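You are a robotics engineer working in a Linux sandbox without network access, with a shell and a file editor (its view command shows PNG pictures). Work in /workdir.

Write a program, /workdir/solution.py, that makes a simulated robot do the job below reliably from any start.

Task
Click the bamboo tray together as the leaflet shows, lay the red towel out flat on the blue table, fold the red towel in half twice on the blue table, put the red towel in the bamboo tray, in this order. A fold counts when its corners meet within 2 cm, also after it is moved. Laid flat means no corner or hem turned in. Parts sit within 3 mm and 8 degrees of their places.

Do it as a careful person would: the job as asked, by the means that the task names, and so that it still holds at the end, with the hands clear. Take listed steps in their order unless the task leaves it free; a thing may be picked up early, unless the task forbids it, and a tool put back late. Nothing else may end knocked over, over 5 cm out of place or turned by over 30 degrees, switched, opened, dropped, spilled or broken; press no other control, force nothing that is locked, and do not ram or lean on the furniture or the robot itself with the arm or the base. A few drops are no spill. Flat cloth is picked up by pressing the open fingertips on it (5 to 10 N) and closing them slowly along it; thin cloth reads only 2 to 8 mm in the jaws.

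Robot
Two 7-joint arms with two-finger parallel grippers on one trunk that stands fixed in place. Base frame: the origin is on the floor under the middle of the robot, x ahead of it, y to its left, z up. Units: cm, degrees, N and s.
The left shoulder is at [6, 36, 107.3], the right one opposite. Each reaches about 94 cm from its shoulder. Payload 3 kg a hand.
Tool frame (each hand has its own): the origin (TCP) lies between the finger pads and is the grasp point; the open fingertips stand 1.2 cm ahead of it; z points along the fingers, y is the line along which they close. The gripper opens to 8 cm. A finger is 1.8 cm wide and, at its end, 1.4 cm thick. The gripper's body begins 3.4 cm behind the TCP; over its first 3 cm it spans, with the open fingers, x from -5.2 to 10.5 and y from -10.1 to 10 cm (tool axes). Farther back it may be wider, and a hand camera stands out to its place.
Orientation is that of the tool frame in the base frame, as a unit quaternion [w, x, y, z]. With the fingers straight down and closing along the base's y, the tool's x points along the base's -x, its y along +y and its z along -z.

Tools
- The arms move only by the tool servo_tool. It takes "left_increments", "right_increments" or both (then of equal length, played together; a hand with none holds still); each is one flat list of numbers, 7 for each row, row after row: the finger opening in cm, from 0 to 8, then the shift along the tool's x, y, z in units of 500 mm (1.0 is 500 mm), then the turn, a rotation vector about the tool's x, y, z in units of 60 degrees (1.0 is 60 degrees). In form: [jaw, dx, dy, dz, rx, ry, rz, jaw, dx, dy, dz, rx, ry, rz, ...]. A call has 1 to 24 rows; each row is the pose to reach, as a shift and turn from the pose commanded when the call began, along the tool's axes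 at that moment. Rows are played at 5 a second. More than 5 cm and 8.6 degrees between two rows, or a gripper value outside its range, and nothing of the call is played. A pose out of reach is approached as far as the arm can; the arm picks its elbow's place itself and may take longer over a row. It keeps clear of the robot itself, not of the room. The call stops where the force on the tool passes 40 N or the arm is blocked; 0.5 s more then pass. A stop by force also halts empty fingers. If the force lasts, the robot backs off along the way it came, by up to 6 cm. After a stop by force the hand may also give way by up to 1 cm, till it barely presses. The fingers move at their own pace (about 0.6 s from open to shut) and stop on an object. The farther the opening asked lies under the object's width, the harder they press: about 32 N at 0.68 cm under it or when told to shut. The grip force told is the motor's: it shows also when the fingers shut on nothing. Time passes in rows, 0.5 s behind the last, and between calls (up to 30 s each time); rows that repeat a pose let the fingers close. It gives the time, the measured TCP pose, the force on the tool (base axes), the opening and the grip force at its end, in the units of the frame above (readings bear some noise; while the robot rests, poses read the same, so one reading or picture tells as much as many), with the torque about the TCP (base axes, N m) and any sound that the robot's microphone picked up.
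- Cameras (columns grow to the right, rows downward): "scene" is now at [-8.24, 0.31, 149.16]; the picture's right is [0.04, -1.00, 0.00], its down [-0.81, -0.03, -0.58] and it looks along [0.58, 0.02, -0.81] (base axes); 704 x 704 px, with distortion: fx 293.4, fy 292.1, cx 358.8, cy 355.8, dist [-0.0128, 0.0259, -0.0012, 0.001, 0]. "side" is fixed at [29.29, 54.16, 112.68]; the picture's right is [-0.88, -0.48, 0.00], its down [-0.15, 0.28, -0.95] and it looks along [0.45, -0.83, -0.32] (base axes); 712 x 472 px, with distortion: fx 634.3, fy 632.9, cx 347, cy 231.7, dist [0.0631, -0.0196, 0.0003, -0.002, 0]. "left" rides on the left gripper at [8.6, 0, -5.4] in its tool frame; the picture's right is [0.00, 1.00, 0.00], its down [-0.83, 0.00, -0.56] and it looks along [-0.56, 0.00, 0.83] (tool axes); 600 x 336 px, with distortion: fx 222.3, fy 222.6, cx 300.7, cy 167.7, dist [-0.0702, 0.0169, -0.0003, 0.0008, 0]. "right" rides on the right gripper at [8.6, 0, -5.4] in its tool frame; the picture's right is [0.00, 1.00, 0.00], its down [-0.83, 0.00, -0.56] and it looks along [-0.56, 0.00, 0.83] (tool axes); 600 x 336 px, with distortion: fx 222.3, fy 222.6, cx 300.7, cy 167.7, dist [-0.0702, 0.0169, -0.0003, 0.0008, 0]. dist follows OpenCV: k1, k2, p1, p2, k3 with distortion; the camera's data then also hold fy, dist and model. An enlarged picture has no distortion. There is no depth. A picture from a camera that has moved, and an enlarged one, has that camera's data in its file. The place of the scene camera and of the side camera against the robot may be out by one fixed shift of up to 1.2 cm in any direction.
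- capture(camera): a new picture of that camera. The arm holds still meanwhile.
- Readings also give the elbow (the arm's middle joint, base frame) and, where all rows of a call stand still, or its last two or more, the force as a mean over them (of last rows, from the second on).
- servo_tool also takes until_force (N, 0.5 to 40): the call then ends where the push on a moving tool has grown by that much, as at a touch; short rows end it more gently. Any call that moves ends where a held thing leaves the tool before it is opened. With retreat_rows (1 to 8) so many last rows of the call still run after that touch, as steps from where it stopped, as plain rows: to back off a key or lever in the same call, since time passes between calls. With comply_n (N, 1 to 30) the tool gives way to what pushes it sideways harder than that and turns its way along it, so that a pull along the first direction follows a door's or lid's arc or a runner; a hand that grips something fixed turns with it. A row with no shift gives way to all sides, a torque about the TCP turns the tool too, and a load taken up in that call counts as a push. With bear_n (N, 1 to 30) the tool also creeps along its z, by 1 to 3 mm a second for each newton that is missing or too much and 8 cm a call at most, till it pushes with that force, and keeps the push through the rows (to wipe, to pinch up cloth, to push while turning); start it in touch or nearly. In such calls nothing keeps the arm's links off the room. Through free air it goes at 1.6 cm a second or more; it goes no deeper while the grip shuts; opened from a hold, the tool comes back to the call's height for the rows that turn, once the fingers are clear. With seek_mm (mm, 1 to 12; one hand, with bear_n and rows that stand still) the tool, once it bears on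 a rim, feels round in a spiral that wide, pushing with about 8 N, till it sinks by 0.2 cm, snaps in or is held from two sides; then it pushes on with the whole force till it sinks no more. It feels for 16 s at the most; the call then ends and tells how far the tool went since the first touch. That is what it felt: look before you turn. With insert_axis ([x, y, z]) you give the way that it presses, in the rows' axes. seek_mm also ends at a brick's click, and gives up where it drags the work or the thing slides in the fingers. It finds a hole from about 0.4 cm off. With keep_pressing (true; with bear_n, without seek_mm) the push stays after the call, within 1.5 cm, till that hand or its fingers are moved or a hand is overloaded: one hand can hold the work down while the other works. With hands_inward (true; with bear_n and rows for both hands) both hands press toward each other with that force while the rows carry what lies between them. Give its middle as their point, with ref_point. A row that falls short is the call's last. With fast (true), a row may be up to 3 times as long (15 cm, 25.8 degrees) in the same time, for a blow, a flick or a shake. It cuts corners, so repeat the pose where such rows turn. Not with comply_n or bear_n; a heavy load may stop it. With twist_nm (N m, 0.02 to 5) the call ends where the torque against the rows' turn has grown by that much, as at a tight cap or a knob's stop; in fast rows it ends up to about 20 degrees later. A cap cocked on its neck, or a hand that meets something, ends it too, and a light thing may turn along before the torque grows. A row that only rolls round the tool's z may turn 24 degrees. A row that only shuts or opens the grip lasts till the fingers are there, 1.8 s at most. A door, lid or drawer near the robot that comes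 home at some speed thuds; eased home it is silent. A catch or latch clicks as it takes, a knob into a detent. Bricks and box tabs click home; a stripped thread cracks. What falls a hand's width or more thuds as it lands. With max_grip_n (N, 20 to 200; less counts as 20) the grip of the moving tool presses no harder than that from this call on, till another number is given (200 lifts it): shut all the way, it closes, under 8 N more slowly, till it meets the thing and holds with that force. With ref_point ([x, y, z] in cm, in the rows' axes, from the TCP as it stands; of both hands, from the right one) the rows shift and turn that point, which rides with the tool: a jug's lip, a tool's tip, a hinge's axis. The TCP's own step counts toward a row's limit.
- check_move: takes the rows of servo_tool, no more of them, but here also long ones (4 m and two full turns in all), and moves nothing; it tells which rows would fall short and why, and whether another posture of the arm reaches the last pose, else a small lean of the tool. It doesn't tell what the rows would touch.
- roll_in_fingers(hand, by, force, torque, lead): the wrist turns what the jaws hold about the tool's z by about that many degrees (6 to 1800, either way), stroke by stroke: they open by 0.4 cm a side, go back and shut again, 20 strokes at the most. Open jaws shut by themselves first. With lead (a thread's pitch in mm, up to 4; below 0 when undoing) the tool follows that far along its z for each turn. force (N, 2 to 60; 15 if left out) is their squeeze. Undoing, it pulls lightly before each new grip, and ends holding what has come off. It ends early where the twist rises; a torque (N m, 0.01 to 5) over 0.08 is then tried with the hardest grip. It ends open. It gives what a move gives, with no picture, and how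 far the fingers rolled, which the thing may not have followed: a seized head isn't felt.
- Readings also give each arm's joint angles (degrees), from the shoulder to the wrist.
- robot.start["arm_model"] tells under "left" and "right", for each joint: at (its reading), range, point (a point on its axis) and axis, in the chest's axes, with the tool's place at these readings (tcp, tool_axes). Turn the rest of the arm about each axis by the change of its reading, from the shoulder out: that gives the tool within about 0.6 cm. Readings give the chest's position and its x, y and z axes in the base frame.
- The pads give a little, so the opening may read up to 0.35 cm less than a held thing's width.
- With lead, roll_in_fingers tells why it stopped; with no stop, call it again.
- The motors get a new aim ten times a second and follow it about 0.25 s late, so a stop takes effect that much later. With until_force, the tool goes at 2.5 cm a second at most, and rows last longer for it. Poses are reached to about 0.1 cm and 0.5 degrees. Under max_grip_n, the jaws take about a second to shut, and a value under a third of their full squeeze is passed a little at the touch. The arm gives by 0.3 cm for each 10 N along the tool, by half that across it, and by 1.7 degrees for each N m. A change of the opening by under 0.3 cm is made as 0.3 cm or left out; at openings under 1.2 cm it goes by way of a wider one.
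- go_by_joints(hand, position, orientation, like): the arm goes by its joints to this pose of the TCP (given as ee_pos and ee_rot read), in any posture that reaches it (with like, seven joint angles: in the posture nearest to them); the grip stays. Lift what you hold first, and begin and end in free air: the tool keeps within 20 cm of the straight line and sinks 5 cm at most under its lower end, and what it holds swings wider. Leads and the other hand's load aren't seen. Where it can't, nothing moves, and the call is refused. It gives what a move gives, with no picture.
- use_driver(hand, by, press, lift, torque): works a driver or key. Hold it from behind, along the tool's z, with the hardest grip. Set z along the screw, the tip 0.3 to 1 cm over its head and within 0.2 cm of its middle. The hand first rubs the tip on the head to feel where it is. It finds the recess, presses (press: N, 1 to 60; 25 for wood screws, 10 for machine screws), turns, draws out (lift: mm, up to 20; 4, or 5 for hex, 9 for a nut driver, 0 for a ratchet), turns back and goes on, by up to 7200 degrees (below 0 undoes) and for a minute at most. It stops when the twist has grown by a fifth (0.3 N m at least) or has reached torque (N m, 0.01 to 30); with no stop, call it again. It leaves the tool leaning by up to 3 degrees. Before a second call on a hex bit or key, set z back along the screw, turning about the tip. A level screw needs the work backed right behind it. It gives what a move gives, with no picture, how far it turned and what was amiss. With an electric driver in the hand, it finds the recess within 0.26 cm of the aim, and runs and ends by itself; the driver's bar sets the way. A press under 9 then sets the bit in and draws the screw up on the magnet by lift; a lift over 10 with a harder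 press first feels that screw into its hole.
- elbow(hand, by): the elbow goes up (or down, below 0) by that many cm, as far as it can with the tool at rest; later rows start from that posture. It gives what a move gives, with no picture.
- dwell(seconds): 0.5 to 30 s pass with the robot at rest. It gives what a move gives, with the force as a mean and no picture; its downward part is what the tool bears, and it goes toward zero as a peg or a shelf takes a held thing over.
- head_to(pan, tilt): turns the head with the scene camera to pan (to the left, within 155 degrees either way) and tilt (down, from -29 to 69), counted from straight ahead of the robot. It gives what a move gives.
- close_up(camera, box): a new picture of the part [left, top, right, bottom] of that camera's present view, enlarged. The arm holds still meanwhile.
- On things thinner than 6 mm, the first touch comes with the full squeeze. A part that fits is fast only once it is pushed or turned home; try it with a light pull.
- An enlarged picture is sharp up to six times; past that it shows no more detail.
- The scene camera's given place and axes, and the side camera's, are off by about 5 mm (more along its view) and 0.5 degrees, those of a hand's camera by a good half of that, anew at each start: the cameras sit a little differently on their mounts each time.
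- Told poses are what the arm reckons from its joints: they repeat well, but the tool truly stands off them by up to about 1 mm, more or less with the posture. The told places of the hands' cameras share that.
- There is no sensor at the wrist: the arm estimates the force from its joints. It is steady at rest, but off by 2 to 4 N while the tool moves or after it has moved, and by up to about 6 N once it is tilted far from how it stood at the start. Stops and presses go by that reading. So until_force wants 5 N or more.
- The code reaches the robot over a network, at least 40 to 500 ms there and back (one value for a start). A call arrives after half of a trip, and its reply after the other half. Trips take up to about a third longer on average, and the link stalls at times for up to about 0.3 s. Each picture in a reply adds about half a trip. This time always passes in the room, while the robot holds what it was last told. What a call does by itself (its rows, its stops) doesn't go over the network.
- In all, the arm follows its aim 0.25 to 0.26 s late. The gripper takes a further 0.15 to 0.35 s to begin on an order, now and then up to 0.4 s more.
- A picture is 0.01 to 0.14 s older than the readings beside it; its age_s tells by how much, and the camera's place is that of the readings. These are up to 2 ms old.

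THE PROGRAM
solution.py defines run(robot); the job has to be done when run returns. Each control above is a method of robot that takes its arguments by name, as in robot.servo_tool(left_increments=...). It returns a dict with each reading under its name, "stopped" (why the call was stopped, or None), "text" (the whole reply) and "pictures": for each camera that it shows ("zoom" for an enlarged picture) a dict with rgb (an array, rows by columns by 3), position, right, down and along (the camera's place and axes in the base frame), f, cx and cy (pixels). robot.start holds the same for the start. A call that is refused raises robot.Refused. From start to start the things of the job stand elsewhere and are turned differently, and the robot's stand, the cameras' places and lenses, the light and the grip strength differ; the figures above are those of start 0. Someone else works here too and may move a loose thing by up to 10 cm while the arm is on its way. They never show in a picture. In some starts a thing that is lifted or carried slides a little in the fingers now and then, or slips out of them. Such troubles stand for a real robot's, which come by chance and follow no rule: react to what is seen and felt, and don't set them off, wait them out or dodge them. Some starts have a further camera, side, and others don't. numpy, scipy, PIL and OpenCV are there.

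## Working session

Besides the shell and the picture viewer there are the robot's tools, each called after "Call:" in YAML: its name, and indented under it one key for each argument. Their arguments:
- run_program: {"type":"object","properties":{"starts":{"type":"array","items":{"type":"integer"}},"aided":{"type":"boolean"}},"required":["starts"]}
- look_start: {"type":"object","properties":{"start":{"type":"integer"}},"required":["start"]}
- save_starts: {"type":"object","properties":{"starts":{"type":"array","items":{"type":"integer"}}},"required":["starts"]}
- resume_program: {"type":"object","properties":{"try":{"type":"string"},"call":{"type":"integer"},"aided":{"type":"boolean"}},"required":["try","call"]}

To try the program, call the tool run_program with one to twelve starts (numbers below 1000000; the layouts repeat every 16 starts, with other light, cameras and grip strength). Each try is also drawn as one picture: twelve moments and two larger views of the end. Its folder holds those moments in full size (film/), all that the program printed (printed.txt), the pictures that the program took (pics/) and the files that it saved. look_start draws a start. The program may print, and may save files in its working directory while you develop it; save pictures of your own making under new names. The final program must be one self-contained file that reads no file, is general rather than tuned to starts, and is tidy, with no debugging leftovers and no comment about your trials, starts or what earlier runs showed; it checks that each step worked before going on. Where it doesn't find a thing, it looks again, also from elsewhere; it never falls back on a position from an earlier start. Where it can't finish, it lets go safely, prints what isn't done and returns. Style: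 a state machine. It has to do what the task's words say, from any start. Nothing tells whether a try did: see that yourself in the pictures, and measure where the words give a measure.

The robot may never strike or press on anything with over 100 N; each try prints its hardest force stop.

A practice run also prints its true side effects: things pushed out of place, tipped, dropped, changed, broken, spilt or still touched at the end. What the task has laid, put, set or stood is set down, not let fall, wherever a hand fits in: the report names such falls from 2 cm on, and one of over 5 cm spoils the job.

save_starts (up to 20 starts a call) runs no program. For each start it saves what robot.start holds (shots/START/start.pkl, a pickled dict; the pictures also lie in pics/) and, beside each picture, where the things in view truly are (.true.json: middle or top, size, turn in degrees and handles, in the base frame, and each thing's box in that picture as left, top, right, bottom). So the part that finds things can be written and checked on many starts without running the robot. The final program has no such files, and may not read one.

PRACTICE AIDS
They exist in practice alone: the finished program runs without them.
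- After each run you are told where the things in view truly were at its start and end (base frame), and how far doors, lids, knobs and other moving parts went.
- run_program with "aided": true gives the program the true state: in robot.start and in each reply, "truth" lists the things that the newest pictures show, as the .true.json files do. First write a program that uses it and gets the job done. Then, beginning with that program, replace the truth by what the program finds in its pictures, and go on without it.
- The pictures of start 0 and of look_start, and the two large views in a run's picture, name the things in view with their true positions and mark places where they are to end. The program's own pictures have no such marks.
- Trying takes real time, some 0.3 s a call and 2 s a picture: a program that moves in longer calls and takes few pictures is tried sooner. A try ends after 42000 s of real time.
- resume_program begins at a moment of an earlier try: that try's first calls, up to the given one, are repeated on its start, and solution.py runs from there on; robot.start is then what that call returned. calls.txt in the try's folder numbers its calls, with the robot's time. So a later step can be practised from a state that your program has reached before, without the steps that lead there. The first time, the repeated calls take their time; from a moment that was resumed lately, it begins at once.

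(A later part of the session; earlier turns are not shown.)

```bash
cd /workdir && ls -la . src dev && wc -l src/*.py && cat src/a_geo.py src/b_shapes.py
```

```text
.:
total 88
drwxr-xr-x  8 agent agent  4096 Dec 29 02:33 .
drwxr-xr-x 22 root  root   4096 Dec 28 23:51 ..
drwxr-xr-x  2 agent agent  4096 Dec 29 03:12 dev
drwxr-xr-x  2 agent agent  4096 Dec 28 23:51 pics
drwxr-xr-x 68 agent agent  4096 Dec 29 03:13 runs
drwxr-xr-x 66 agent agent  4096 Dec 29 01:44 shots
-rw-r--r--  1 agent agent 53765 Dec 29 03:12 solution.py
drwxr-xr-x  2 agent agent  4096 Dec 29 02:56 src
drwxr-xr-x  3 agent agent  4096 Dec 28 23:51 start0

dev:
total 7928
drwxr-xr-x 2 agent agent    4096 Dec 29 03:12 .
drwxr-xr-x 8 agent agent    4096 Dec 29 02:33 ..
-rw-r--r-- 1 agent agent    3678 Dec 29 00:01 base0.py
-rw-r--r-- 1 agent agent     413 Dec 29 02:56 build.py
-rw-r--r-- 1 agent agent    6876 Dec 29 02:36 cal.pkl
-rw-r--r-- 1 agent agent   10740 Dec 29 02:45 cal2.pkl
-rw-r--r-- 1 agent agent     360 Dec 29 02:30 data.py
-rw-r--r-- 1 agent agent    2109 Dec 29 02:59 devtools.py
-rw-r--r-- 1 agent agent    3028 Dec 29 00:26 e1.py
-rw-r--r-- 1 agent agent    3248 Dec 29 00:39 e2.py
-rw-r--r-- 1 agent agent    1574 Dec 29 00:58 e3.py
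-rw-r--r-- 1 agent agent    2805 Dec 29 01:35 e4.py
-rw-r--r-- 1 agent agent    2047 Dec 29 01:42 e5.py
-rw-r--r-- 1 agent agent    2093 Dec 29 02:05 e6.py
-rw-r--r-- 1 agent agent    4878 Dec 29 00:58 ex.py
-rw-r--r-- 1 agent agent    3143 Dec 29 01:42 ex2.py
-rw-r--r-- 1 agent agent    1553 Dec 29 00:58 kin.py
-rw-r--r-- 1 agent agent    1453 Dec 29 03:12 lib.py
-rw-r--r-- 1 agent agent  660368 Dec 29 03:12 m.png
-rw-r--r-- 1 agent agent 3625707 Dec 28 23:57 m0.png
-rw-r--r-- 1 agent agent 3651062 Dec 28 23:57 m1.png
-rw-r--r-- 1 agent agent     472 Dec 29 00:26 mkexp.py
-rw-r--r-- 1 agent agent    1030 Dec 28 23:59 mont.py
-rw-r--r-- 1 agent agent    1078 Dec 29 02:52 o1
-rw-r--r-- 1 agent agent    1074 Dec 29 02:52 o2
-rw-r--r-- 1 agent agent     583 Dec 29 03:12 show.py
-rw-r--r-- 1 agent agent    1088 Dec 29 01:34 t1.py
-rw-r--r-- 1 agent agent    1445 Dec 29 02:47 t10.py
-rw-r--r-- 1 agent agent    1444 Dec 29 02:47 t11.py
-rw-r--r-- 1 agent agent     959 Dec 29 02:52 t12.py
-rw-r--r-- 1 agent agent     728 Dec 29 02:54 t13.py
-rw-r--r-- 1 agent agent    1724 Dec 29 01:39 t2.py
-rw-r--r-- 1 agent agent    1527 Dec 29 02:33 t3.py
-rw-r--r-- 1 agent agent     399 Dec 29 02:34 t4.py
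-rw-r--r-- 1 agent agent     774 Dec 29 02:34 t5.py
-rw-r--r-- 1 agent agent     665 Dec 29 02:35 t6.py
-rw-r--r-- 1 agent agent    1814 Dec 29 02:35 t7.py
-rw-r--r-- 1 agent agent    1293 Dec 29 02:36 t8.py
-rw-r--r-- 1 agent agent    1434 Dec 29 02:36 t9.py
-rw-r--r-- 1 agent agent    1002 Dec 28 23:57 truth.py
-rw-r--r-- 1 agent agent     364 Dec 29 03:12 x1.py

src:
total 72
drwxr-xr-x 2 agent agent  4096 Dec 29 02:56 .
drwxr-xr-x 8 agent agent  4096 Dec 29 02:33 ..
-rw-r--r-- 1 agent agent  2319 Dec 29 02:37 a_geo.py
-rw-r--r-- 1 agent agent  5029 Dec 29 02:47 b_shapes.py
-rw-r--r-- 1 agent agent 11547 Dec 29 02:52 c_view.py
-rw-r--r-- 1 agent agent  4252 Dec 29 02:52 d_find.py
-rw-r--r-- 1 agent agent  7281 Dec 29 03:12 e_arms.py
-rw-r--r-- 1 agent agent  1767 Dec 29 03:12 f_eyes.py
-rw-r--r-- 1 agent agent 19094 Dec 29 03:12 g_tray.py
   91 src/a_geo.py
  101 src/b_shapes.py
  214 src/c_view.py
   96 src/d_find.py
  155 src/e_arms.py
   39 src/f_eyes.py
  334 src/g_tray.py
 1030 total
"""Click the bamboo tray together, lay the towel flat, fold it twice and put it in the tray.

Lengths are in cm, angles in degrees; a pose is a 4 x 4 matrix in the base frame.
"""
import itertools

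import cv2
import numpy as np
from scipy.optimize import least_squares
from scipy.spatial.transform import Rotation

X, Y, Z = np.eye(3)
HANDS = ("left", "right")
SIDE = {"left": 1, "right": -1}
TOP = 74.0                      # height of the table top
TABLE_SIZE = (72.4, 130.4)       # its blue face
RIM = 2.7                       # height of the tray's rim
TIP = 1.2                       # the fingertips stand this far ahead of the TCP


class Trouble(Exception):
    """A step did not work out."""


# ---------------------------------------------------------------- geometry

def unit(v):
    return np.asarray(v, float) / np.linalg.norm(v)


def shift(x=0.0, y=0.0, z=0.0):
    pose = np.eye(4)
    pose[:3, 3] = x, y, z
    return pose


def turn(axis, degrees):
    pose = np.eye(4)
    pose[:3, :3] = Rotation.from_rotvec(unit(axis) * degrees, degrees=True).as_matrix()
    return pose


def motion(six):
    """The pose for a shift and a rotation vector."""
    pose = shift(*six[:3])
    pose[:3, :3] = Rotation.from_rotvec(np.radians(six[3:])).as_matrix()
    return pose


def difference(a, b):
    """Shift and rotation vector that lead from pose a to pose b, in the axes of a."""
    step = inverse(a) @ b
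    return np.r_[step[:3, 3], Rotation.from_matrix(step[:3, :3]).as_rotvec(degrees=True)]


def apart(a, b):
    """Distance and angle between two poses."""
    return np.linalg.norm(difference(a, b).reshape(2, 3), axis=1)


def inverse(pose):
    return np.linalg.inv(pose)


def carry(pose, points):
    return np.asarray(points, float) @ pose[:3, :3].T + pose[:3, 3]


def spot(pose):
    return pose[:3, 3].copy()


def placed(pose, point):
    """The same orientation at another point."""
    return shift(*(np.asarray(point) - spot(pose))) @ pose


def bearing(v):
    return np.degrees(np.arctan2(v[1], v[0]))


def toward(degrees):
    return turn(Z, degrees)[:3, 0]


def wrap(degrees, middle=0.0, period=360.0):
    return (degrees - middle + period / 2) % period + middle - period / 2


def grid(*axes):
    return np.stack(np.meshgrid(*axes, indexing="ij"), -1).reshape(-1, len(axes))


# ---------------------------------------------------------------- shapes

class Prism:
    """A convex ring of points, drawn out along a vector."""

    def __init__(self, ring, along):
        self.ring, self.along = np.array(ring, float), np.array(along, float)
        self.corners = np.r_[self.ring, self.ring + self.along]
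        self.middle = self.corners.mean(0)
        sides = np.cross(np.roll(self.ring, -1, 0) - self.ring, self.along)
        sides *= np.sign(np.sum(sides * (self.ring - self.middle), 1))[:, None]
        self.normals = np.array([unit(n) for n in (*sides, -self.along, self.along)])
        self.offsets = np.sum(self.normals * [*self.ring, self.ring[0], self.ring[0] + self.along], 1)

    def edges(self):
        """Both ends of each edge and the normals of its two faces."""
        for k, a in enumerate(self.ring):
            b = self.ring[(k + 1) % len(self.ring)]
            yield a, b, self.normals[k], self.normals[-2]
            yield a + self.along, b + self.along, self.normals[k], self.normals[-1]
            yield b, b + self.along, self.normals[k], self.normals[(k + 1) % len(self.ring)]

    def distance(self, points):
        return (points @ self.normals.T - self.offsets).max(-1)

    def hides(self, points, eye):
        depth = points @ self.normals.T - self.offsets + 0.01
        rate = (eye - points) @ self.normals.T
        with np.errstate(divide="ignore", invalid="ignore"):
            cross = -depth / rate
        enter = np.where(rate < 0, cross, 0).max(1)
        leave = np.where(rate >= 0, cross, 1).min(1)
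        return enter < leave


def box(x, y, z):
    return Prism([(x[0], y[0], z[0]), (x[1], y[0], z[0]), (x[1], y[1], z[0]), (x[0], y[1], z[0])],
                 (0, 0, z[1] - z[0]))


def post(x, y, radius, z):
    return Prism([(x, y, z[0]) + radius * toward(a) for a in range(0, 360, 20)], (0, 0, z[1] - z[0]))


class Shape:
    """A solid of prisms with points along its edges.

    marks are further outlines on its top; letters are points on its print and on the blank face below it.
    """

    def __init__(self, prisms, marks=(), letters=None, pitch=0.35):
        self.prisms, self.letters = prisms, letters
        edges = [edge for prism in prisms for edge in prism.edges()]
        edges += [(a, b, Z, Z) for mark in marks for a, b in zip(mark.ring, np.roll(mark.ring, -1, 0))]
        samples = []
        for a, b, one, other in edges:
            count = max(1, round(np.linalg.norm(b - a) / pitch))
            samples += [(a + (b - a) * (k + 0.5) / count, unit(b - a), one, other) for k in range(count)]
        self.points, self.tangents, self.one, self.other = np.array(samples).transpose(1, 0, 2)
        bend = np.sum(self.one * self.other, 1)
        self.sharp = (bend < 0.5) | (bend > 0.9999)
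        self.low, self.high = self.points.min(0), self.points.max(0)
        self.middle = (prisms[0].corners.min(0) + prisms[0].corners.max(0)) / 2
        self.core = np.concatenate([(self.points[mine][::3] + prism.middle) / 2 for prism in prisms
                                    for mine in [prism.distance(self.points) < 0.01]])

    def distance(self, points):
        return np.min([prism.distance(points) for prism in self.prisms], 0)

    def seen_from(self, eye):
        """Indices of the edge points that show, and their weights: outline counts more than creases."""
        one = np.sum((eye - self.points) * self.one, 1) > 0
        other = np.sum((eye - self.points) * self.other, 1) > 0
        weight = (one != other) + 0.4 * (one & other & self.sharp)
        shown = np.flatnonzero(weight)
        for prism in self.prisms if len(self.prisms) > 1 else ():
            shown = shown[~prism.hides(self.points[shown], eye)]
        return shown, weight[shown]


def rounded_board(length, thickness, height, radius):
    arc = [(length / 2 - radius, height - radius) + radius * toward(a)[:2] for a in np.linspace(0, 90, 6)]
    half = [(length / 2, 0), *arc]
    ring = half + [(-x, z) for x, z in reversed(half)]
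    return Prism([(x, -thickness / 2, z) for x, z in ring], (0, thickness, 0))


# Each thing has x along its length, z up as it is to stand, and its origin under its middle.
TABLE = Shape([box((0, TABLE_SIZE[0]), (-TABLE_SIZE[1] / 2, TABLE_SIZE[1] / 2), (-0.01, 0))], pitch=2)
TRAY = Shape([box((-16.4, 16.4), (-12.4, 12.4), (0, RIM))], pitch=0.6,
             marks=[box((-14.4, 14.4), (-11, 11), (RIM, 3)), box((14.75, 16.05), (-7.05, 7.05), (RIM, 3)),
                    box((-16.05, -14.75), (-4.05, 4.05), (RIM, 3))])
LEAFLET = Shape([Prism([(0, -21, 0.2), (15.1, -21, 26.4), (15.4, -21, 26.2), (0.3, -21, 0)], 42 * Y)], pitch=1.5)
SHAPES = {
    "board": Shape([rounded_board(14, 1.2, 5.2, 1.5)]),
    "block": Shape([box((-4, 4), (-0.6, 0.6), (0, 4.2))],
                   letters=[grid(np.linspace(-3, 3, 13), [0.6], z) for z in ((2.75, 3.35), (0.8, 1.6))]),
    "rail": Shape([box((-7.4, 7.4), (-0.8, 0.8), (2.5, 3.5)), post(-6, 0, 0.8, (0, 2.55)), post(6, 0, 0.8, (0, 2.55))]),
}
```

```bash
cd /workdir && cat src/c_view.py src/d_find.py
```

```text
# ---------------------------------------------------------------- pictures

def ramp(value, zero, one):
    return np.clip((value - zero) / (one - zero), 0, 1)


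def blur(image, sigma):
    return cv2.GaussianBlur(image, (0, 0), sigma)


def disc(radius):
    return cv2.getStructuringElement(cv2.MORPH_ELLIPSE, (2 * int(radius) + 1,) * 2)


def sample(image, uv):
    """The image at the nearest pixels; zero outside it."""
    u, v = np.rint(uv[..., 0]).astype(int), np.rint(uv[..., 1]).astype(int)
    inside = (u >= 0) & (u < image.shape[1]) & (v >= 0) & (v < image.shape[0])
    return image[v * inside, u * inside] * inside


class View:
    """An undistorted picture with its camera's pose and its colours, relative to the table's."""

    def __init__(self, picture, error, tint=None):
        self.rgb = np.asarray(picture["rgb"], np.float32)
        self.f, self.centre = picture["f"], np.array([picture["cx"], picture["cy"]])
        self.told = shift(*picture["position"])
        self.told[:3, :3] = Rotation.from_matrix(
            np.transpose([picture["right"], picture["down"], picture["along"]])).as_matrix()
        self.camera = self.told @ motion(error)
        self.grains, self.strokes = {}, None
        logs = np.log(blur(self.rgb, 1.0) + 2)
        self.light = logs.mean(2)
        chroma = logs[..., :2] - logs[..., 1:]
        self.tint = self.table_tint(chroma) if tint is None else tint
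        self.red, self.yellow = (chroma - self.tint).astype(np.float32).transpose(2, 0, 1)

    def table_tint(self, chroma):
        """The table is the bluest of the large surfaces in front of the robot."""
        uv = self.project(grid(np.arange(45, 95, 0.7), np.arange(-60, 50, 0.7), [TOP]))
        found = np.stack([sample(blur(chroma[..., k], 2), uv) for k in (0, 1)], 1)
        found = found[found.any(1)]
        order = np.argsort(found.sum(1))
        return np.median(found[order[len(order) // 10:len(order) // 3]], 0)

    def project(self, points, camera=None):
        local = carry(inverse(self.camera if camera is None else camera), points)
        return local[..., :2] / np.maximum(local[..., 2:], 0.1) * self.f + self.centre

    def lift(self, uv, height):
        """Where the rays of these pixels meet the level plane at that height."""
        uv = np.asarray(uv, float)
        rays = np.concatenate([(uv - self.centre) / self.f, np.ones_like(uv[..., :1])], -1) @ self.camera[:3, :3].T
        return spot(self.camera) + rays * (height - self.camera[2, 3]) / np.minimum(rays[..., 2:], -0.02)

    def scale(self, point):
        """Pixels for each cm at a point."""
        return self.f / np.linalg.norm(point - spot(self.camera))

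    def colour(self, name, scale=8.0):
        """How well each pixel suits a material, from 0 to 1."""
        red, yellow = self.red, self.yellow
        if name == "table":
            return ramp(red + yellow, 0.34, 0.22)
        if name == "paper":
            return ramp(red + yellow, 0.15, 0.3)
        if name == "towel":
            return ramp(red - yellow, 0.35, 0.55)
        if name == "tray":
            return ramp(yellow, 0.2, 0.33) * ramp(red - yellow, 0.15, 0.0)
        if name == "board":
            return ramp(yellow, 0.1, 0.22) * ramp(red - yellow, -0.14, -0.04) * ramp(red - yellow, 0.5, 0.3)
        around = np.ones((int(5.5 * scale),) * 2, np.uint8)
        dark = cv2.morphologyEx(self.light, cv2.MORPH_BLACKHAT, around)
        if name == "rail":
            return ramp(dark, 0.35, 0.7) * ramp(red + yellow, 0.75, 0.5)
        return ramp(dark, 0.1, 0.35) * ramp(red + yellow, 0.22, 0.08)

    def grain(self, sigma):
        """Sharp edges (not soft shadows) as complex numbers of twice their angle, about 1 in size."""
        if not self.grains:
            logs = np.log(self.rgb + 8)
            logs += 1.5 * (logs - logs.mean(2, keepdims=True))
            fine, soft = ((cv2.Sobel(image, -1, 1, 0) + 1j * cv2.Sobel(image, -1, 0, 1)) / 8
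                          for image in (blur(logs, 1.0), blur(logs, 3.0)))
            size = np.sqrt((np.abs(fine) ** 2).mean(2))
            sharp = ramp(size - np.sqrt((np.abs(soft) ** 2).mean(2)) - np.median(size), 0, 0.015 + np.median(size))
            self.grains[0] = sharp * (fine ** 2).mean(2) / (size ** 2 + 1e-9)
        sigma = round(2 * sigma) / 2
        if sigma not in self.grains:
            field = self.grains[0]
            self.grains[sigma] = (blur(field.real, sigma) + 1j * blur(field.imag, sigma)) * np.hypot(1, sigma / 2)
        return self.grains[sigma]

    def lettering(self):
        """Thin strokes that are much lighter than their surroundings and not red."""
        if self.strokes is None:
            lighter = cv2.morphologyEx(self.light, cv2.MORPH_TOPHAT, disc(4))
            thin = ramp(lighter, 0.15, 0.35) * ramp(blur(self.red + self.yellow, 3), 0.45, 0.3)
            self.strokes = ramp(blur(thin, 2), 0.05, 0.35)
        return self.strokes

    def outline(self, shape, pose, camera=None, hidden_by=()):
        """The visible edge points of a shape (in its own frame), their pixels, outward normals and weights."""
        camera = self.camera if camera is None else camera
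        shown, weight = shape.seen_from(carry(inverse(pose), spot(camera)))
        points = shape.points[shown]
        world = carry(pose, points)
        uv = self.project(world, camera)
        ahead, out = (self.project(carry(pose, points + 0.01 * way[shown]), camera) - uv
                      for way in (shape.tangents, shape.one + shape.other))
        normals = ahead[:, ::-1] * [1, -1] / (np.linalg.norm(ahead, axis=1, keepdims=True) + 1e-9)
        normals[np.sum(normals * out, 1) < 0] *= -1
        keep = np.all((uv > 3) & (uv < np.array(self.rgb.shape[1::-1]) - 4), 1)
        for other, other_pose in hidden_by:
            for prism in other.prisms:
                keep &= ~prism.hides(carry(inverse(other_pose), world), carry(inverse(other_pose), spot(camera)))
        return points[keep], uv[keep], normals[keep], weight[keep]

    def edges_near(self, uv, normals, reach):
        """Offset along each normal to the likeliest edge within reach, and that edge's clearness (0 to 1)."""
        steps = np.arange(-np.ceil(reach) - 1.5, np.ceil(reach) + 1.6, 0.5)
        line = uv[:, None] + normals[:, None] * steps[:, None]
        profile = 0
        for side in (-1.5, 0, 1.5):
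            at = (line + side * normals[:, None, ::-1] * [1, -1]).astype(np.float32)
            profile = profile + cv2.remap(self.rgb, at, None, cv2.INTER_LINEAR, borderMode=cv2.BORDER_REPLICATE) / 3
        rise = profile[:, 3:] + profile[:, 2:-1] - profile[:, 1:-2] - profile[:, :-3]
        grey = rise.mean(2, keepdims=True)
        size = np.sqrt(grey[..., 0] ** 2 + 4 * ((rise - grey) ** 2).mean(2)) / (profile.mean((1, 2))[:, None] + 10)
        offsets = steps[2:-1] - 0.25
        before, here, after = size[:, :-2], size[:, 1:-1], size[:, 2:]
        merit = (here >= before) * (here > after) * here * np.exp(-0.7 * (offsets[1:-1] / reach) ** 2)
        best = np.arange(len(uv)), merit.argmax(1)
        fine = 0.25 * (after - before)[best] / np.maximum((2 * here - before - after)[best], 1e-9)
        return offsets[1:-1][best[1]] + np.clip(fine, -0.25, 0.25), ramp(here[best], 0.05, 0.25) * (merit[best] > 0)


def fit(model, spread, reaches=(6, 4, 2.5, 2)):
    """Adjust numbers, each with its prior spread, till outlines lie on the pictures' edges.

    model(numbers) lists (view, camera, shape, pose, hidden_by). Gives the numbers and, for each
    item, the share of its outline that lies on an edge.
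    """
    numbers = np.zeros(len(spread))
    for reach in (*reaches, None):
        marks = []
        for view, camera, shape, pose, hidden_by in model(numbers):
            points, uv, normals, weight = view.outline(shape, pose, camera, hidden_by)
            offset, clear = view.edges_near(uv, normals, reach or 2) if len(uv) else (weight, weight)
            marks.append((points, uv + normals * offset[:, None], normals, weight, offset, clear))
        if reach is None:
            return numbers, [np.sum(weight * clear * np.exp(-(offset / 1.5) ** 2)) / (weight.sum() + 3)
                             for *_, weight, offset, clear in marks]

        def misfit(trial):
            parts = [trial / spread]
            for (view, camera, _, pose, _), (points, goal, normals, weight, _, clear) in zip(model(trial), marks):
                miss = np.sum((view.project(carry(pose, points), camera) - goal) * normals, 1) / (0.3 * reach)
                parts.append(np.sign(miss) * np.sqrt(weight * clear * np.log1p(miss ** 2)))
            return np.concatenate(parts)

        numbers = least_squares(misfit, numbers, x_scale=spread, max_nfev=8).x


def slid(pose, numbers):
    """A pose shifted on the table and turned about the vertical through it."""
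    return placed(turn(Z, numbers[2]) @ pose, spot(pose) + [numbers[0], numbers[1], 0])


def settle(view, shape, pose, reach=0.5, hidden_by=()):
    """Fit a thing that rests on the table to one view."""
    wide = max(3.0, reach * view.scale(spot(pose)))
    numbers, _ = fit(lambda n: [(view, view.camera, shape, slid(pose, n), hidden_by)],
                              np.array([1.0, 1.0, 8.0]), (wide, (wide + 2) / 2, 2.5, 2))
    return slid(pose, numbers)


def likeness(view, shape, pose, shifts, grain, colour, band, hidden_by=()):
    """For each shift of the pose: edges along the outline, the colour within it, and none just outside."""
    points, _, normals, weight = view.outline(shape, pose, hidden_by=hidden_by)
    uv = view.project(carry(pose, points) + shifts[:, None])
    expected = weight * (normals[:, 0] - 1j * normals[:, 1]) ** 2 / (weight.sum() + 3)
    outer = weight == 1
    step = sample(colour, (uv - band * normals)[:, outer]) - sample(colour, (uv + band * normals)[:, outer])
    within = sample(colour, view.project(carry(pose, shape.core) + shifts[:, None]))
    score = (sample(grain, uv) @ expected).real + 0.4 * step.sum(1) / (outer.sum() + 3) + 0.4 * within.mean(1)
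    if shape.letters is not None:
        eye = unit(carry(inverse(pose), spot(view.camera)))
        text, blank = (sample(view.lettering(), view.project(carry(pose, strip * [1, np.sign(eye[1]), 1])
                                                             + shifts[:, None])).mean(1) for strip in shape.letters)
        score += 0.6 * ramp(abs(eye[1]), 0.1, 0.35) * (text - blank - 0.4)
    return score


def search(view, shape, poses, shifts, colour, step, count=4, hidden_by=(), free=1):
    """Try each pose at each shift (step apart) and fit the best few; gives the best pose and its score."""
    band = max(1.5, step * view.scale(spot(poses[0]) + shifts.mean(0)))
    grain, tried, fitted = view.grain(band / 2) * free, [], []
    for pose in poses:
        middle = shift(*shifts.mean(0)) @ pose
        score = likeness(view, shape, middle, shifts - shifts.mean(0), grain, colour, band, hidden_by)
        tried.append((score.max(), shift(*shifts[score.argmax()]) @ pose))
    starts = []
    for _, pose in sorted(tried, key=lambda item: -item[0]):
        if len(starts) < count and all(np.any(apart(pose, other) > [2 * step, 12]) for other in starts):
            starts.append(pose)
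            pose = settle(view, shape, pose, step, hidden_by)
            score = likeness(view, shape, pose, np.zeros((1, 3)), view.grain(1) * free, colour, 3, hidden_by)
            fitted.append((pose, score[0]))
    return max(fitted, key=lambda item: item[1])


# ---------------------------------------------------------------- finding things

def cells(x, y, step, height=0.0):
    return grid(np.arange(*x, step), np.arange(*y, step), [height])


def on_table(table, points, margin=0.0):
    local = carry(inverse(table), points)
    return (np.abs(local[..., 0] - TABLE_SIZE[0] / 2) < TABLE_SIZE[0] / 2 - margin) & (
        np.abs(local[..., 1]) < TABLE_SIZE[1] / 2 - margin)


def patches(view, wanted, height, step, join=1):
    """Connected patches of a mask on the level plane at a height, as points, largest first."""
    xs, ys = np.arange(15, 120, step), np.arange(-90, 90, step)
    points = grid(xs, ys, [height]).reshape(len(xs), len(ys), 3)
    mask = wanted(points, view.project(points)).astype(np.uint8)
    count, labels = cv2.connectedComponents(cv2.morphologyEx(mask, cv2.MORPH_CLOSE, disc(join)))
    return sorted((points[labels == k] for k in range(1, count)), key=len, reverse=True)


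def find_table(view):
    """The table's pose: its origin is the middle of its front edge."""
    return search(view, TABLE, [shift(0, 0, TOP)], cells((20, 60), (-35, 35), 0.7), view.colour("table"), 0.7)


def find_leaflet(view, table):
    poses = [table @ turn(Z, yaw) for yaw in np.arange(-24, 25, 3.0)]
    return search(view, LEAFLET, poses, cells((28, 62), (-42, 42), 1.0), view.colour("paper"), 1.0)


def find_tray(view, table):
    colour = view.colour("tray")
    found = patches(view, lambda p, uv: (sample(colour, uv) > 0.5) & on_table(table, p, 2.5), TOP + RIM / 2, 0.5)
    if not found:
        return None, 0.0
    (x, y), _, yaw = cv2.minAreaRect(found[0][:, :2].astype(np.float32))
    poses = [shift(x, y, TOP) @ turn(Z, yaw + quarter + extra) for quarter in range(0, 360, 90) for extra in (-3, 0, 3)]
    return search(view, TRAY, poses, cells((-4, 4.1), (-4, 4.1), 0.5), colour, 0.5, count=2)


def resting(kind, lying, yaw, floor=TOP):
    """The pose of a part whose middle is over the base origin, standing or lying on its side."""
    shape = SHAPES[kind]
    height = shape.high[1] if lying else shape.middle[2]
    return shift(0, 0, floor + height) @ turn(Z, yaw) @ turn(X, (94 if kind == "rail" else 90) * lying) @ shift(*-shape.middle)


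def middle_of(kind, pose):
    return carry(pose, SHAPES[kind].middle)


def is_lying(pose):
    return pose[2, 2] < 0.7


def covered(view, things, margin):
    """A mask of the pixels that known things (shape, pose) take up, with a margin in pixels."""
    mask = np.zeros(view.light.shape, np.uint8)
    for shape, pose in things:
        for prism in shape.prisms:
            corners = view.project(carry(pose, prism.corners))
            cv2.fillConvexPoly(mask, cv2.convexHull(np.rint(np.clip(corners, -9999, 9999)).astype(np.int32)), 1)
    return cv2.dilate(mask, disc(margin)) > 0


def towel_mask(view, scale):
    """The red of the towel with its cream lines filled in."""
    red = cv2.morphologyEx((view.colour("towel") > 0.5).astype(np.uint8), cv2.MORPH_OPEN, disc(1))
    return cv2.morphologyEx(red, cv2.MORPH_CLOSE, disc(1.2 * scale)) > 0


def find_part(view, kind, table, leaflet, others):
    """The likeliest pose of a kind of part and its score; others are the known things (shape, pose)."""
    scale = view.scale(spot(table) + 30 * X)
    unexplained = ~covered(view, others, 3)
    free = unexplained & ~towel_mask(view, scale)
    colour = view.colour(kind, scale) * free
    edges = blur(np.abs(view.grain(1)) * free, 0.6 * scale)
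    hint = (blur(colour, 1) > 0.5) & (edges > 0.06)
    if kind == "block":
        hint |= (edges > 0.15) & free & (view.colour("table") > 0.5)

    def likely(points, uv):
        local = carry(inverse(leaflet), points)
        return sample(hint, uv) & on_table(table, points, 0.5) & ((local[..., 0] < -1) | (np.abs(local[..., 1]) > 25))

    found = [(None, 0.0)]
    for lying in (False, True):
        poses = [resting(kind, lying, yaw) for yaw in range(0, 360 if lying else 180, 5)]
        for patch in patches(view, likely, middle_of(kind, poses[0])[2], 0.45, 3)[:5]:
            if len(patch) > 15:
                found.append(search(view, SHAPES[kind], poses, patch * [1, 1, 0], colour, 0.45, 3, (), unexplained))
    return max(found, key=lambda item: item[1])
```

```bash
cd /workdir && cat src/e_arms.py src/f_eyes.py
```

```text
# ---------------------------------------------------------------- arms

def hand_at(point, heading, lean=0.0):
    """Fingers down, the camera on the side of the heading; with lean the wrist moves to that side."""
    return shift(*point) @ turn(Z, heading) @ turn(X, 180) @ turn(Y, -lean)


def raised(pose, height):
    return shift(0, 0, height) @ pose


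def shoulder(hand):
    return np.array([6.0, 36.0 * SIDE[hand], 107.3])


def slant(pose):
    """The rotation vector that tips a tool from straight down to its direction."""
    axis = np.cross(-Z, pose[:3, 2])
    return unit(axis + 1e-9 * X) * np.degrees(np.arccos(np.clip(-pose[2, 2], -1, 1)))


def winding(hand, pose):
    """How far the wrist is wound outward from the camera facing its shoulder; about -120 to 210 is in reach."""
    upright = motion(np.r_[0, 0, 0, -slant(pose)]) @ pose
    return wrap(-SIDE[hand] * (bearing(upright[:3, 0]) - bearing(shoulder(hand) - spot(pose))), 45)


def strain(hand, pose):
    """Zero for a pose that the arm reaches with ease, about 1 at its limits."""
    stretch = np.linalg.norm(carry(pose, -21 * Z) - shoulder(hand))
    return max(0, (stretch - 72) / 5) ** 2 + max(0, (abs(winding(hand, pose) - 45) - 120) / 35) ** 2


def fingers(opening):
    inner = opening / 2
    return [Prism([(-1.05, side * y, z) for y, z in ((inner, TIP), (inner + 1.4, TIP), (inner + 2.6, -3.4), (inner, -3.4))],
                  2.1 * X) for side in (1, -1)]


def hand_shape(opening):
    return Shape([box((-5.2, 5.2), (-10.1, 10.1), (-10, -3.4)), box((5, 10.5), (-2.5, 2.5), (-10, -3.4)),
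                  box((-5.5, 5.5), (-5.5, 5.5), (-28, -10)), *fingers(opening)], pitch=0.8)


def gap(shape, pose, others):
    """The least distance from a shape to other things (shape, pose); below zero where they overlap."""
    least = np.inf
    for other, other_pose in others:
        between = inverse(other_pose) @ pose
        least = min(least, other.distance(carry(between, shape.points)).min(),
                    shape.distance(carry(inverse(between), other.points)).min())
    return least


class Arms:
    """Moves the hands through poses of the base frame."""

    def __init__(self, robot):
        self.robot, self.reading = robot, robot.start
        self.jaw = dict.fromkeys(HANDS, 8.0)

    def pose(self, hand):
        pose = shift(*self.reading[hand + "_ee_pos"])
        pose[:3, :3] = Rotation.from_quat(np.roll(self.reading[hand + "_ee_rot"], -1)).as_matrix()
        return pose

    def width(self, hand):
        return self.reading[hand + "_gripper_width"]

    def force(self, hand):
        return np.array(self.reading[hand + "_wrist_force"])

    def increments(self, plan):
        return {hand + "_increments": [float(value) for jaw, pose in rows
                                       for value in (jaw, *difference(self.pose(hand), pose) / np.repeat([50, 60], 3))]
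                for hand, rows in plan.items()}

    def play(self, plan, **options):
        """One call of rows (opening, pose) for each hand in the plan; tells whether it ran to its end."""
        self.reading = self.robot.servo_tool(**self.increments(plan), **options)
        self.jaw.update({hand: rows[-1][0] for hand, rows in plan.items()})
        note(self, plan, options)  #DEV
        return not self.reading["stopped"]

    def follow(self, paths, step=4.5, jaw=None, rest=0, **options):
        """Lead hands through their lists of poses, all together; tells whether they arrived."""
        self.jaw.update({hand: jaw for hand in paths if jaw is not None})
        limits = np.array([step, 20.0 if step > 5 else 8.0])
        if step > 5:
            options["fast"] = True
        waypoints = list(zip(*paths.values()))
        while waypoints:
            now, rows = [self.pose(hand) for hand in paths], []
            for goals in waypoints:
                count = max(1, *(int(np.ceil((apart(a, b) / limits).max() - 0.05)) for a, b in zip(now, goals)))
                rows += [[a @ motion(difference(a, b) * (k + 1) / count) for a, b in zip(now, goals)]
                         for k in range(count)]
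                now = goals
            rows += rows[-1:] * rest if len(rows) + rest <= 24 else []
            rows, waypoints = rows[:24], rows[24:]
            plan = {hand: [(self.jaw[hand], row[k]) for row in rows] for k, hand in enumerate(paths)}
            if not self.play(plan, **options):
                return False
            slack = [6, 20] if waypoints else [0.8, 3]
            if any(np.any(apart(self.pose(hand), plan[hand][-1][1]) > slack) for hand in paths):
                return False
        return True

    def move(self, hand, *poses, **options):
        return self.follow({hand: poses}, **options)

    def rise(self, hands, height, **options):
        return self.follow({hand: [raised(self.pose(hand), height)] for hand in hands}, **options)

    def grip(self, hands, opening, **options):
        self.play({hand: [(opening, self.pose(hand))] for hand in hands}, **options)

    def route(self, hand, goal, height):
        """Poses up to a height, across with the wrist unwinding the way it can, and down to the goal."""
        start = self.pose(hand)
        a, b = (np.r_[spot(pose)[:2], max(height, pose[2, 3]), slant(pose), winding(hand, pose)] for pose in (start, goal))
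        poses = []
        for share in np.linspace(0, 1, 4):
            state = a + (b - a) * share
            heading = bearing(shoulder(hand) - state[:3]) - SIDE[hand] * state[6]
            poses.append(motion(state[:6]) @ hand_at((0, 0, 0), heading))
        return poses + [goal]

    def travel(self, goals, height=TOP + 16, step=9.0, jaw=None):
        """Bring hands to poses in free air, changing an arm's posture if it falls short."""
        if not self.follow({hand: self.route(hand, goal, height) for hand, goal in goals.items()}, step, jaw, rest=1):
            if self.reading["stopped"]:
                raise Trouble("a hand was stopped on its way: " + self.reading["stopped"])
        for hand, goal in goals.items():
            if np.any(apart(self.pose(hand), goal) > [0.8, 3]) and not self.move(hand, goal):
                self.rise([hand], max(0, height + 6 - self.pose(hand)[2, 3]))
                self.repose(hand, raised(goal, max(0, height + 6 - goal[2, 3])))
                if not self.move(hand, goal):
                    raise Trouble(f"the {hand} hand does not reach its goal")

    def repose(self, hand, goal, like=None):
        """Go to a pose by the joints, which frees an arm from an awkward posture."""
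        w_last = Rotation.from_matrix(goal[:3, :3]).as_quat()
        try:
            self.reading = self.robot.go_by_joints(hand=hand, position=spot(goal).tolist(),
                                                   orientation=np.roll(w_last, 1).tolist(), **({"like": like} if like else {}))
            note(self, {}, "joints")  #DEV
        except self.robot.Refused as refusal:
            raise Trouble(f"the {hand} arm finds no posture: {refusal}")

    def park(self, hands=HANDS, jaw=None):
        """Take hands out to the sides, clear of the table and of the scene camera's view."""
        self.travel({hand: hand_at((35, 50 * SIDE[hand], 108), 180) for hand in hands}, TOP + 22, jaw=jaw)


# ---------------------------------------------------------------- cameras

class Eyes:
    """Takes pictures and keeps what is learnt about each camera: its mounting error and the table's tint."""

    def __init__(self, robot, arms):
        self.robot, self.arms = robot, arms
        self.error = {camera: np.zeros(6) for camera in ("scene", *HANDS)}
        self.tint, self.full = {}, dict(robot.start["pictures"])

    def aim_head(self):
        self.robot.head_to(pan=0, tilt=42)
        self.full["scene"] = self.robot.capture(camera="scene")["pictures"]["scene"]

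    def take(self, camera, corners=None):
        height, width = self.full[camera]["rgb"].shape[:2]
        corners = np.clip([0, 0, width, height] if corners is None else corners, 0, [width, height] * 2)
        reply = self.robot.close_up(camera=camera, box=[int(value) for value in corners])
        view = View(reply["pictures"]["zoom"], self.error[camera], self.tint.get(camera))
        self.tint[camera] = view.tint
        keep(self, camera, view, reply)  #DEV
        return view

    def scene(self, x, y):
        """The scene camera's view of a stretch of the table."""
        uv = View(self.full["scene"], self.error["scene"], np.zeros(2)).project(grid(x, y, (TOP, TOP + 6)))
        return self.take("scene", np.r_[uv.min(0), uv.max(0)])

    def hand(self, hand):
        self.arms.reading = self.robot.dwell(seconds=0.5)
        return self.take(hand, (70, 0, 530, 258))


def looking_at(point, distance, heading, lean):
    """The pose of a hand whose camera has a point in the middle of its picture."""
    pose = hand_at((0, 0, 0), heading, lean)
    return placed(pose, np.asarray(point) - carry(pose, np.array([8.6, 0, -5.4]) + distance * np.array([-0.37, 0, 0.93])))
```

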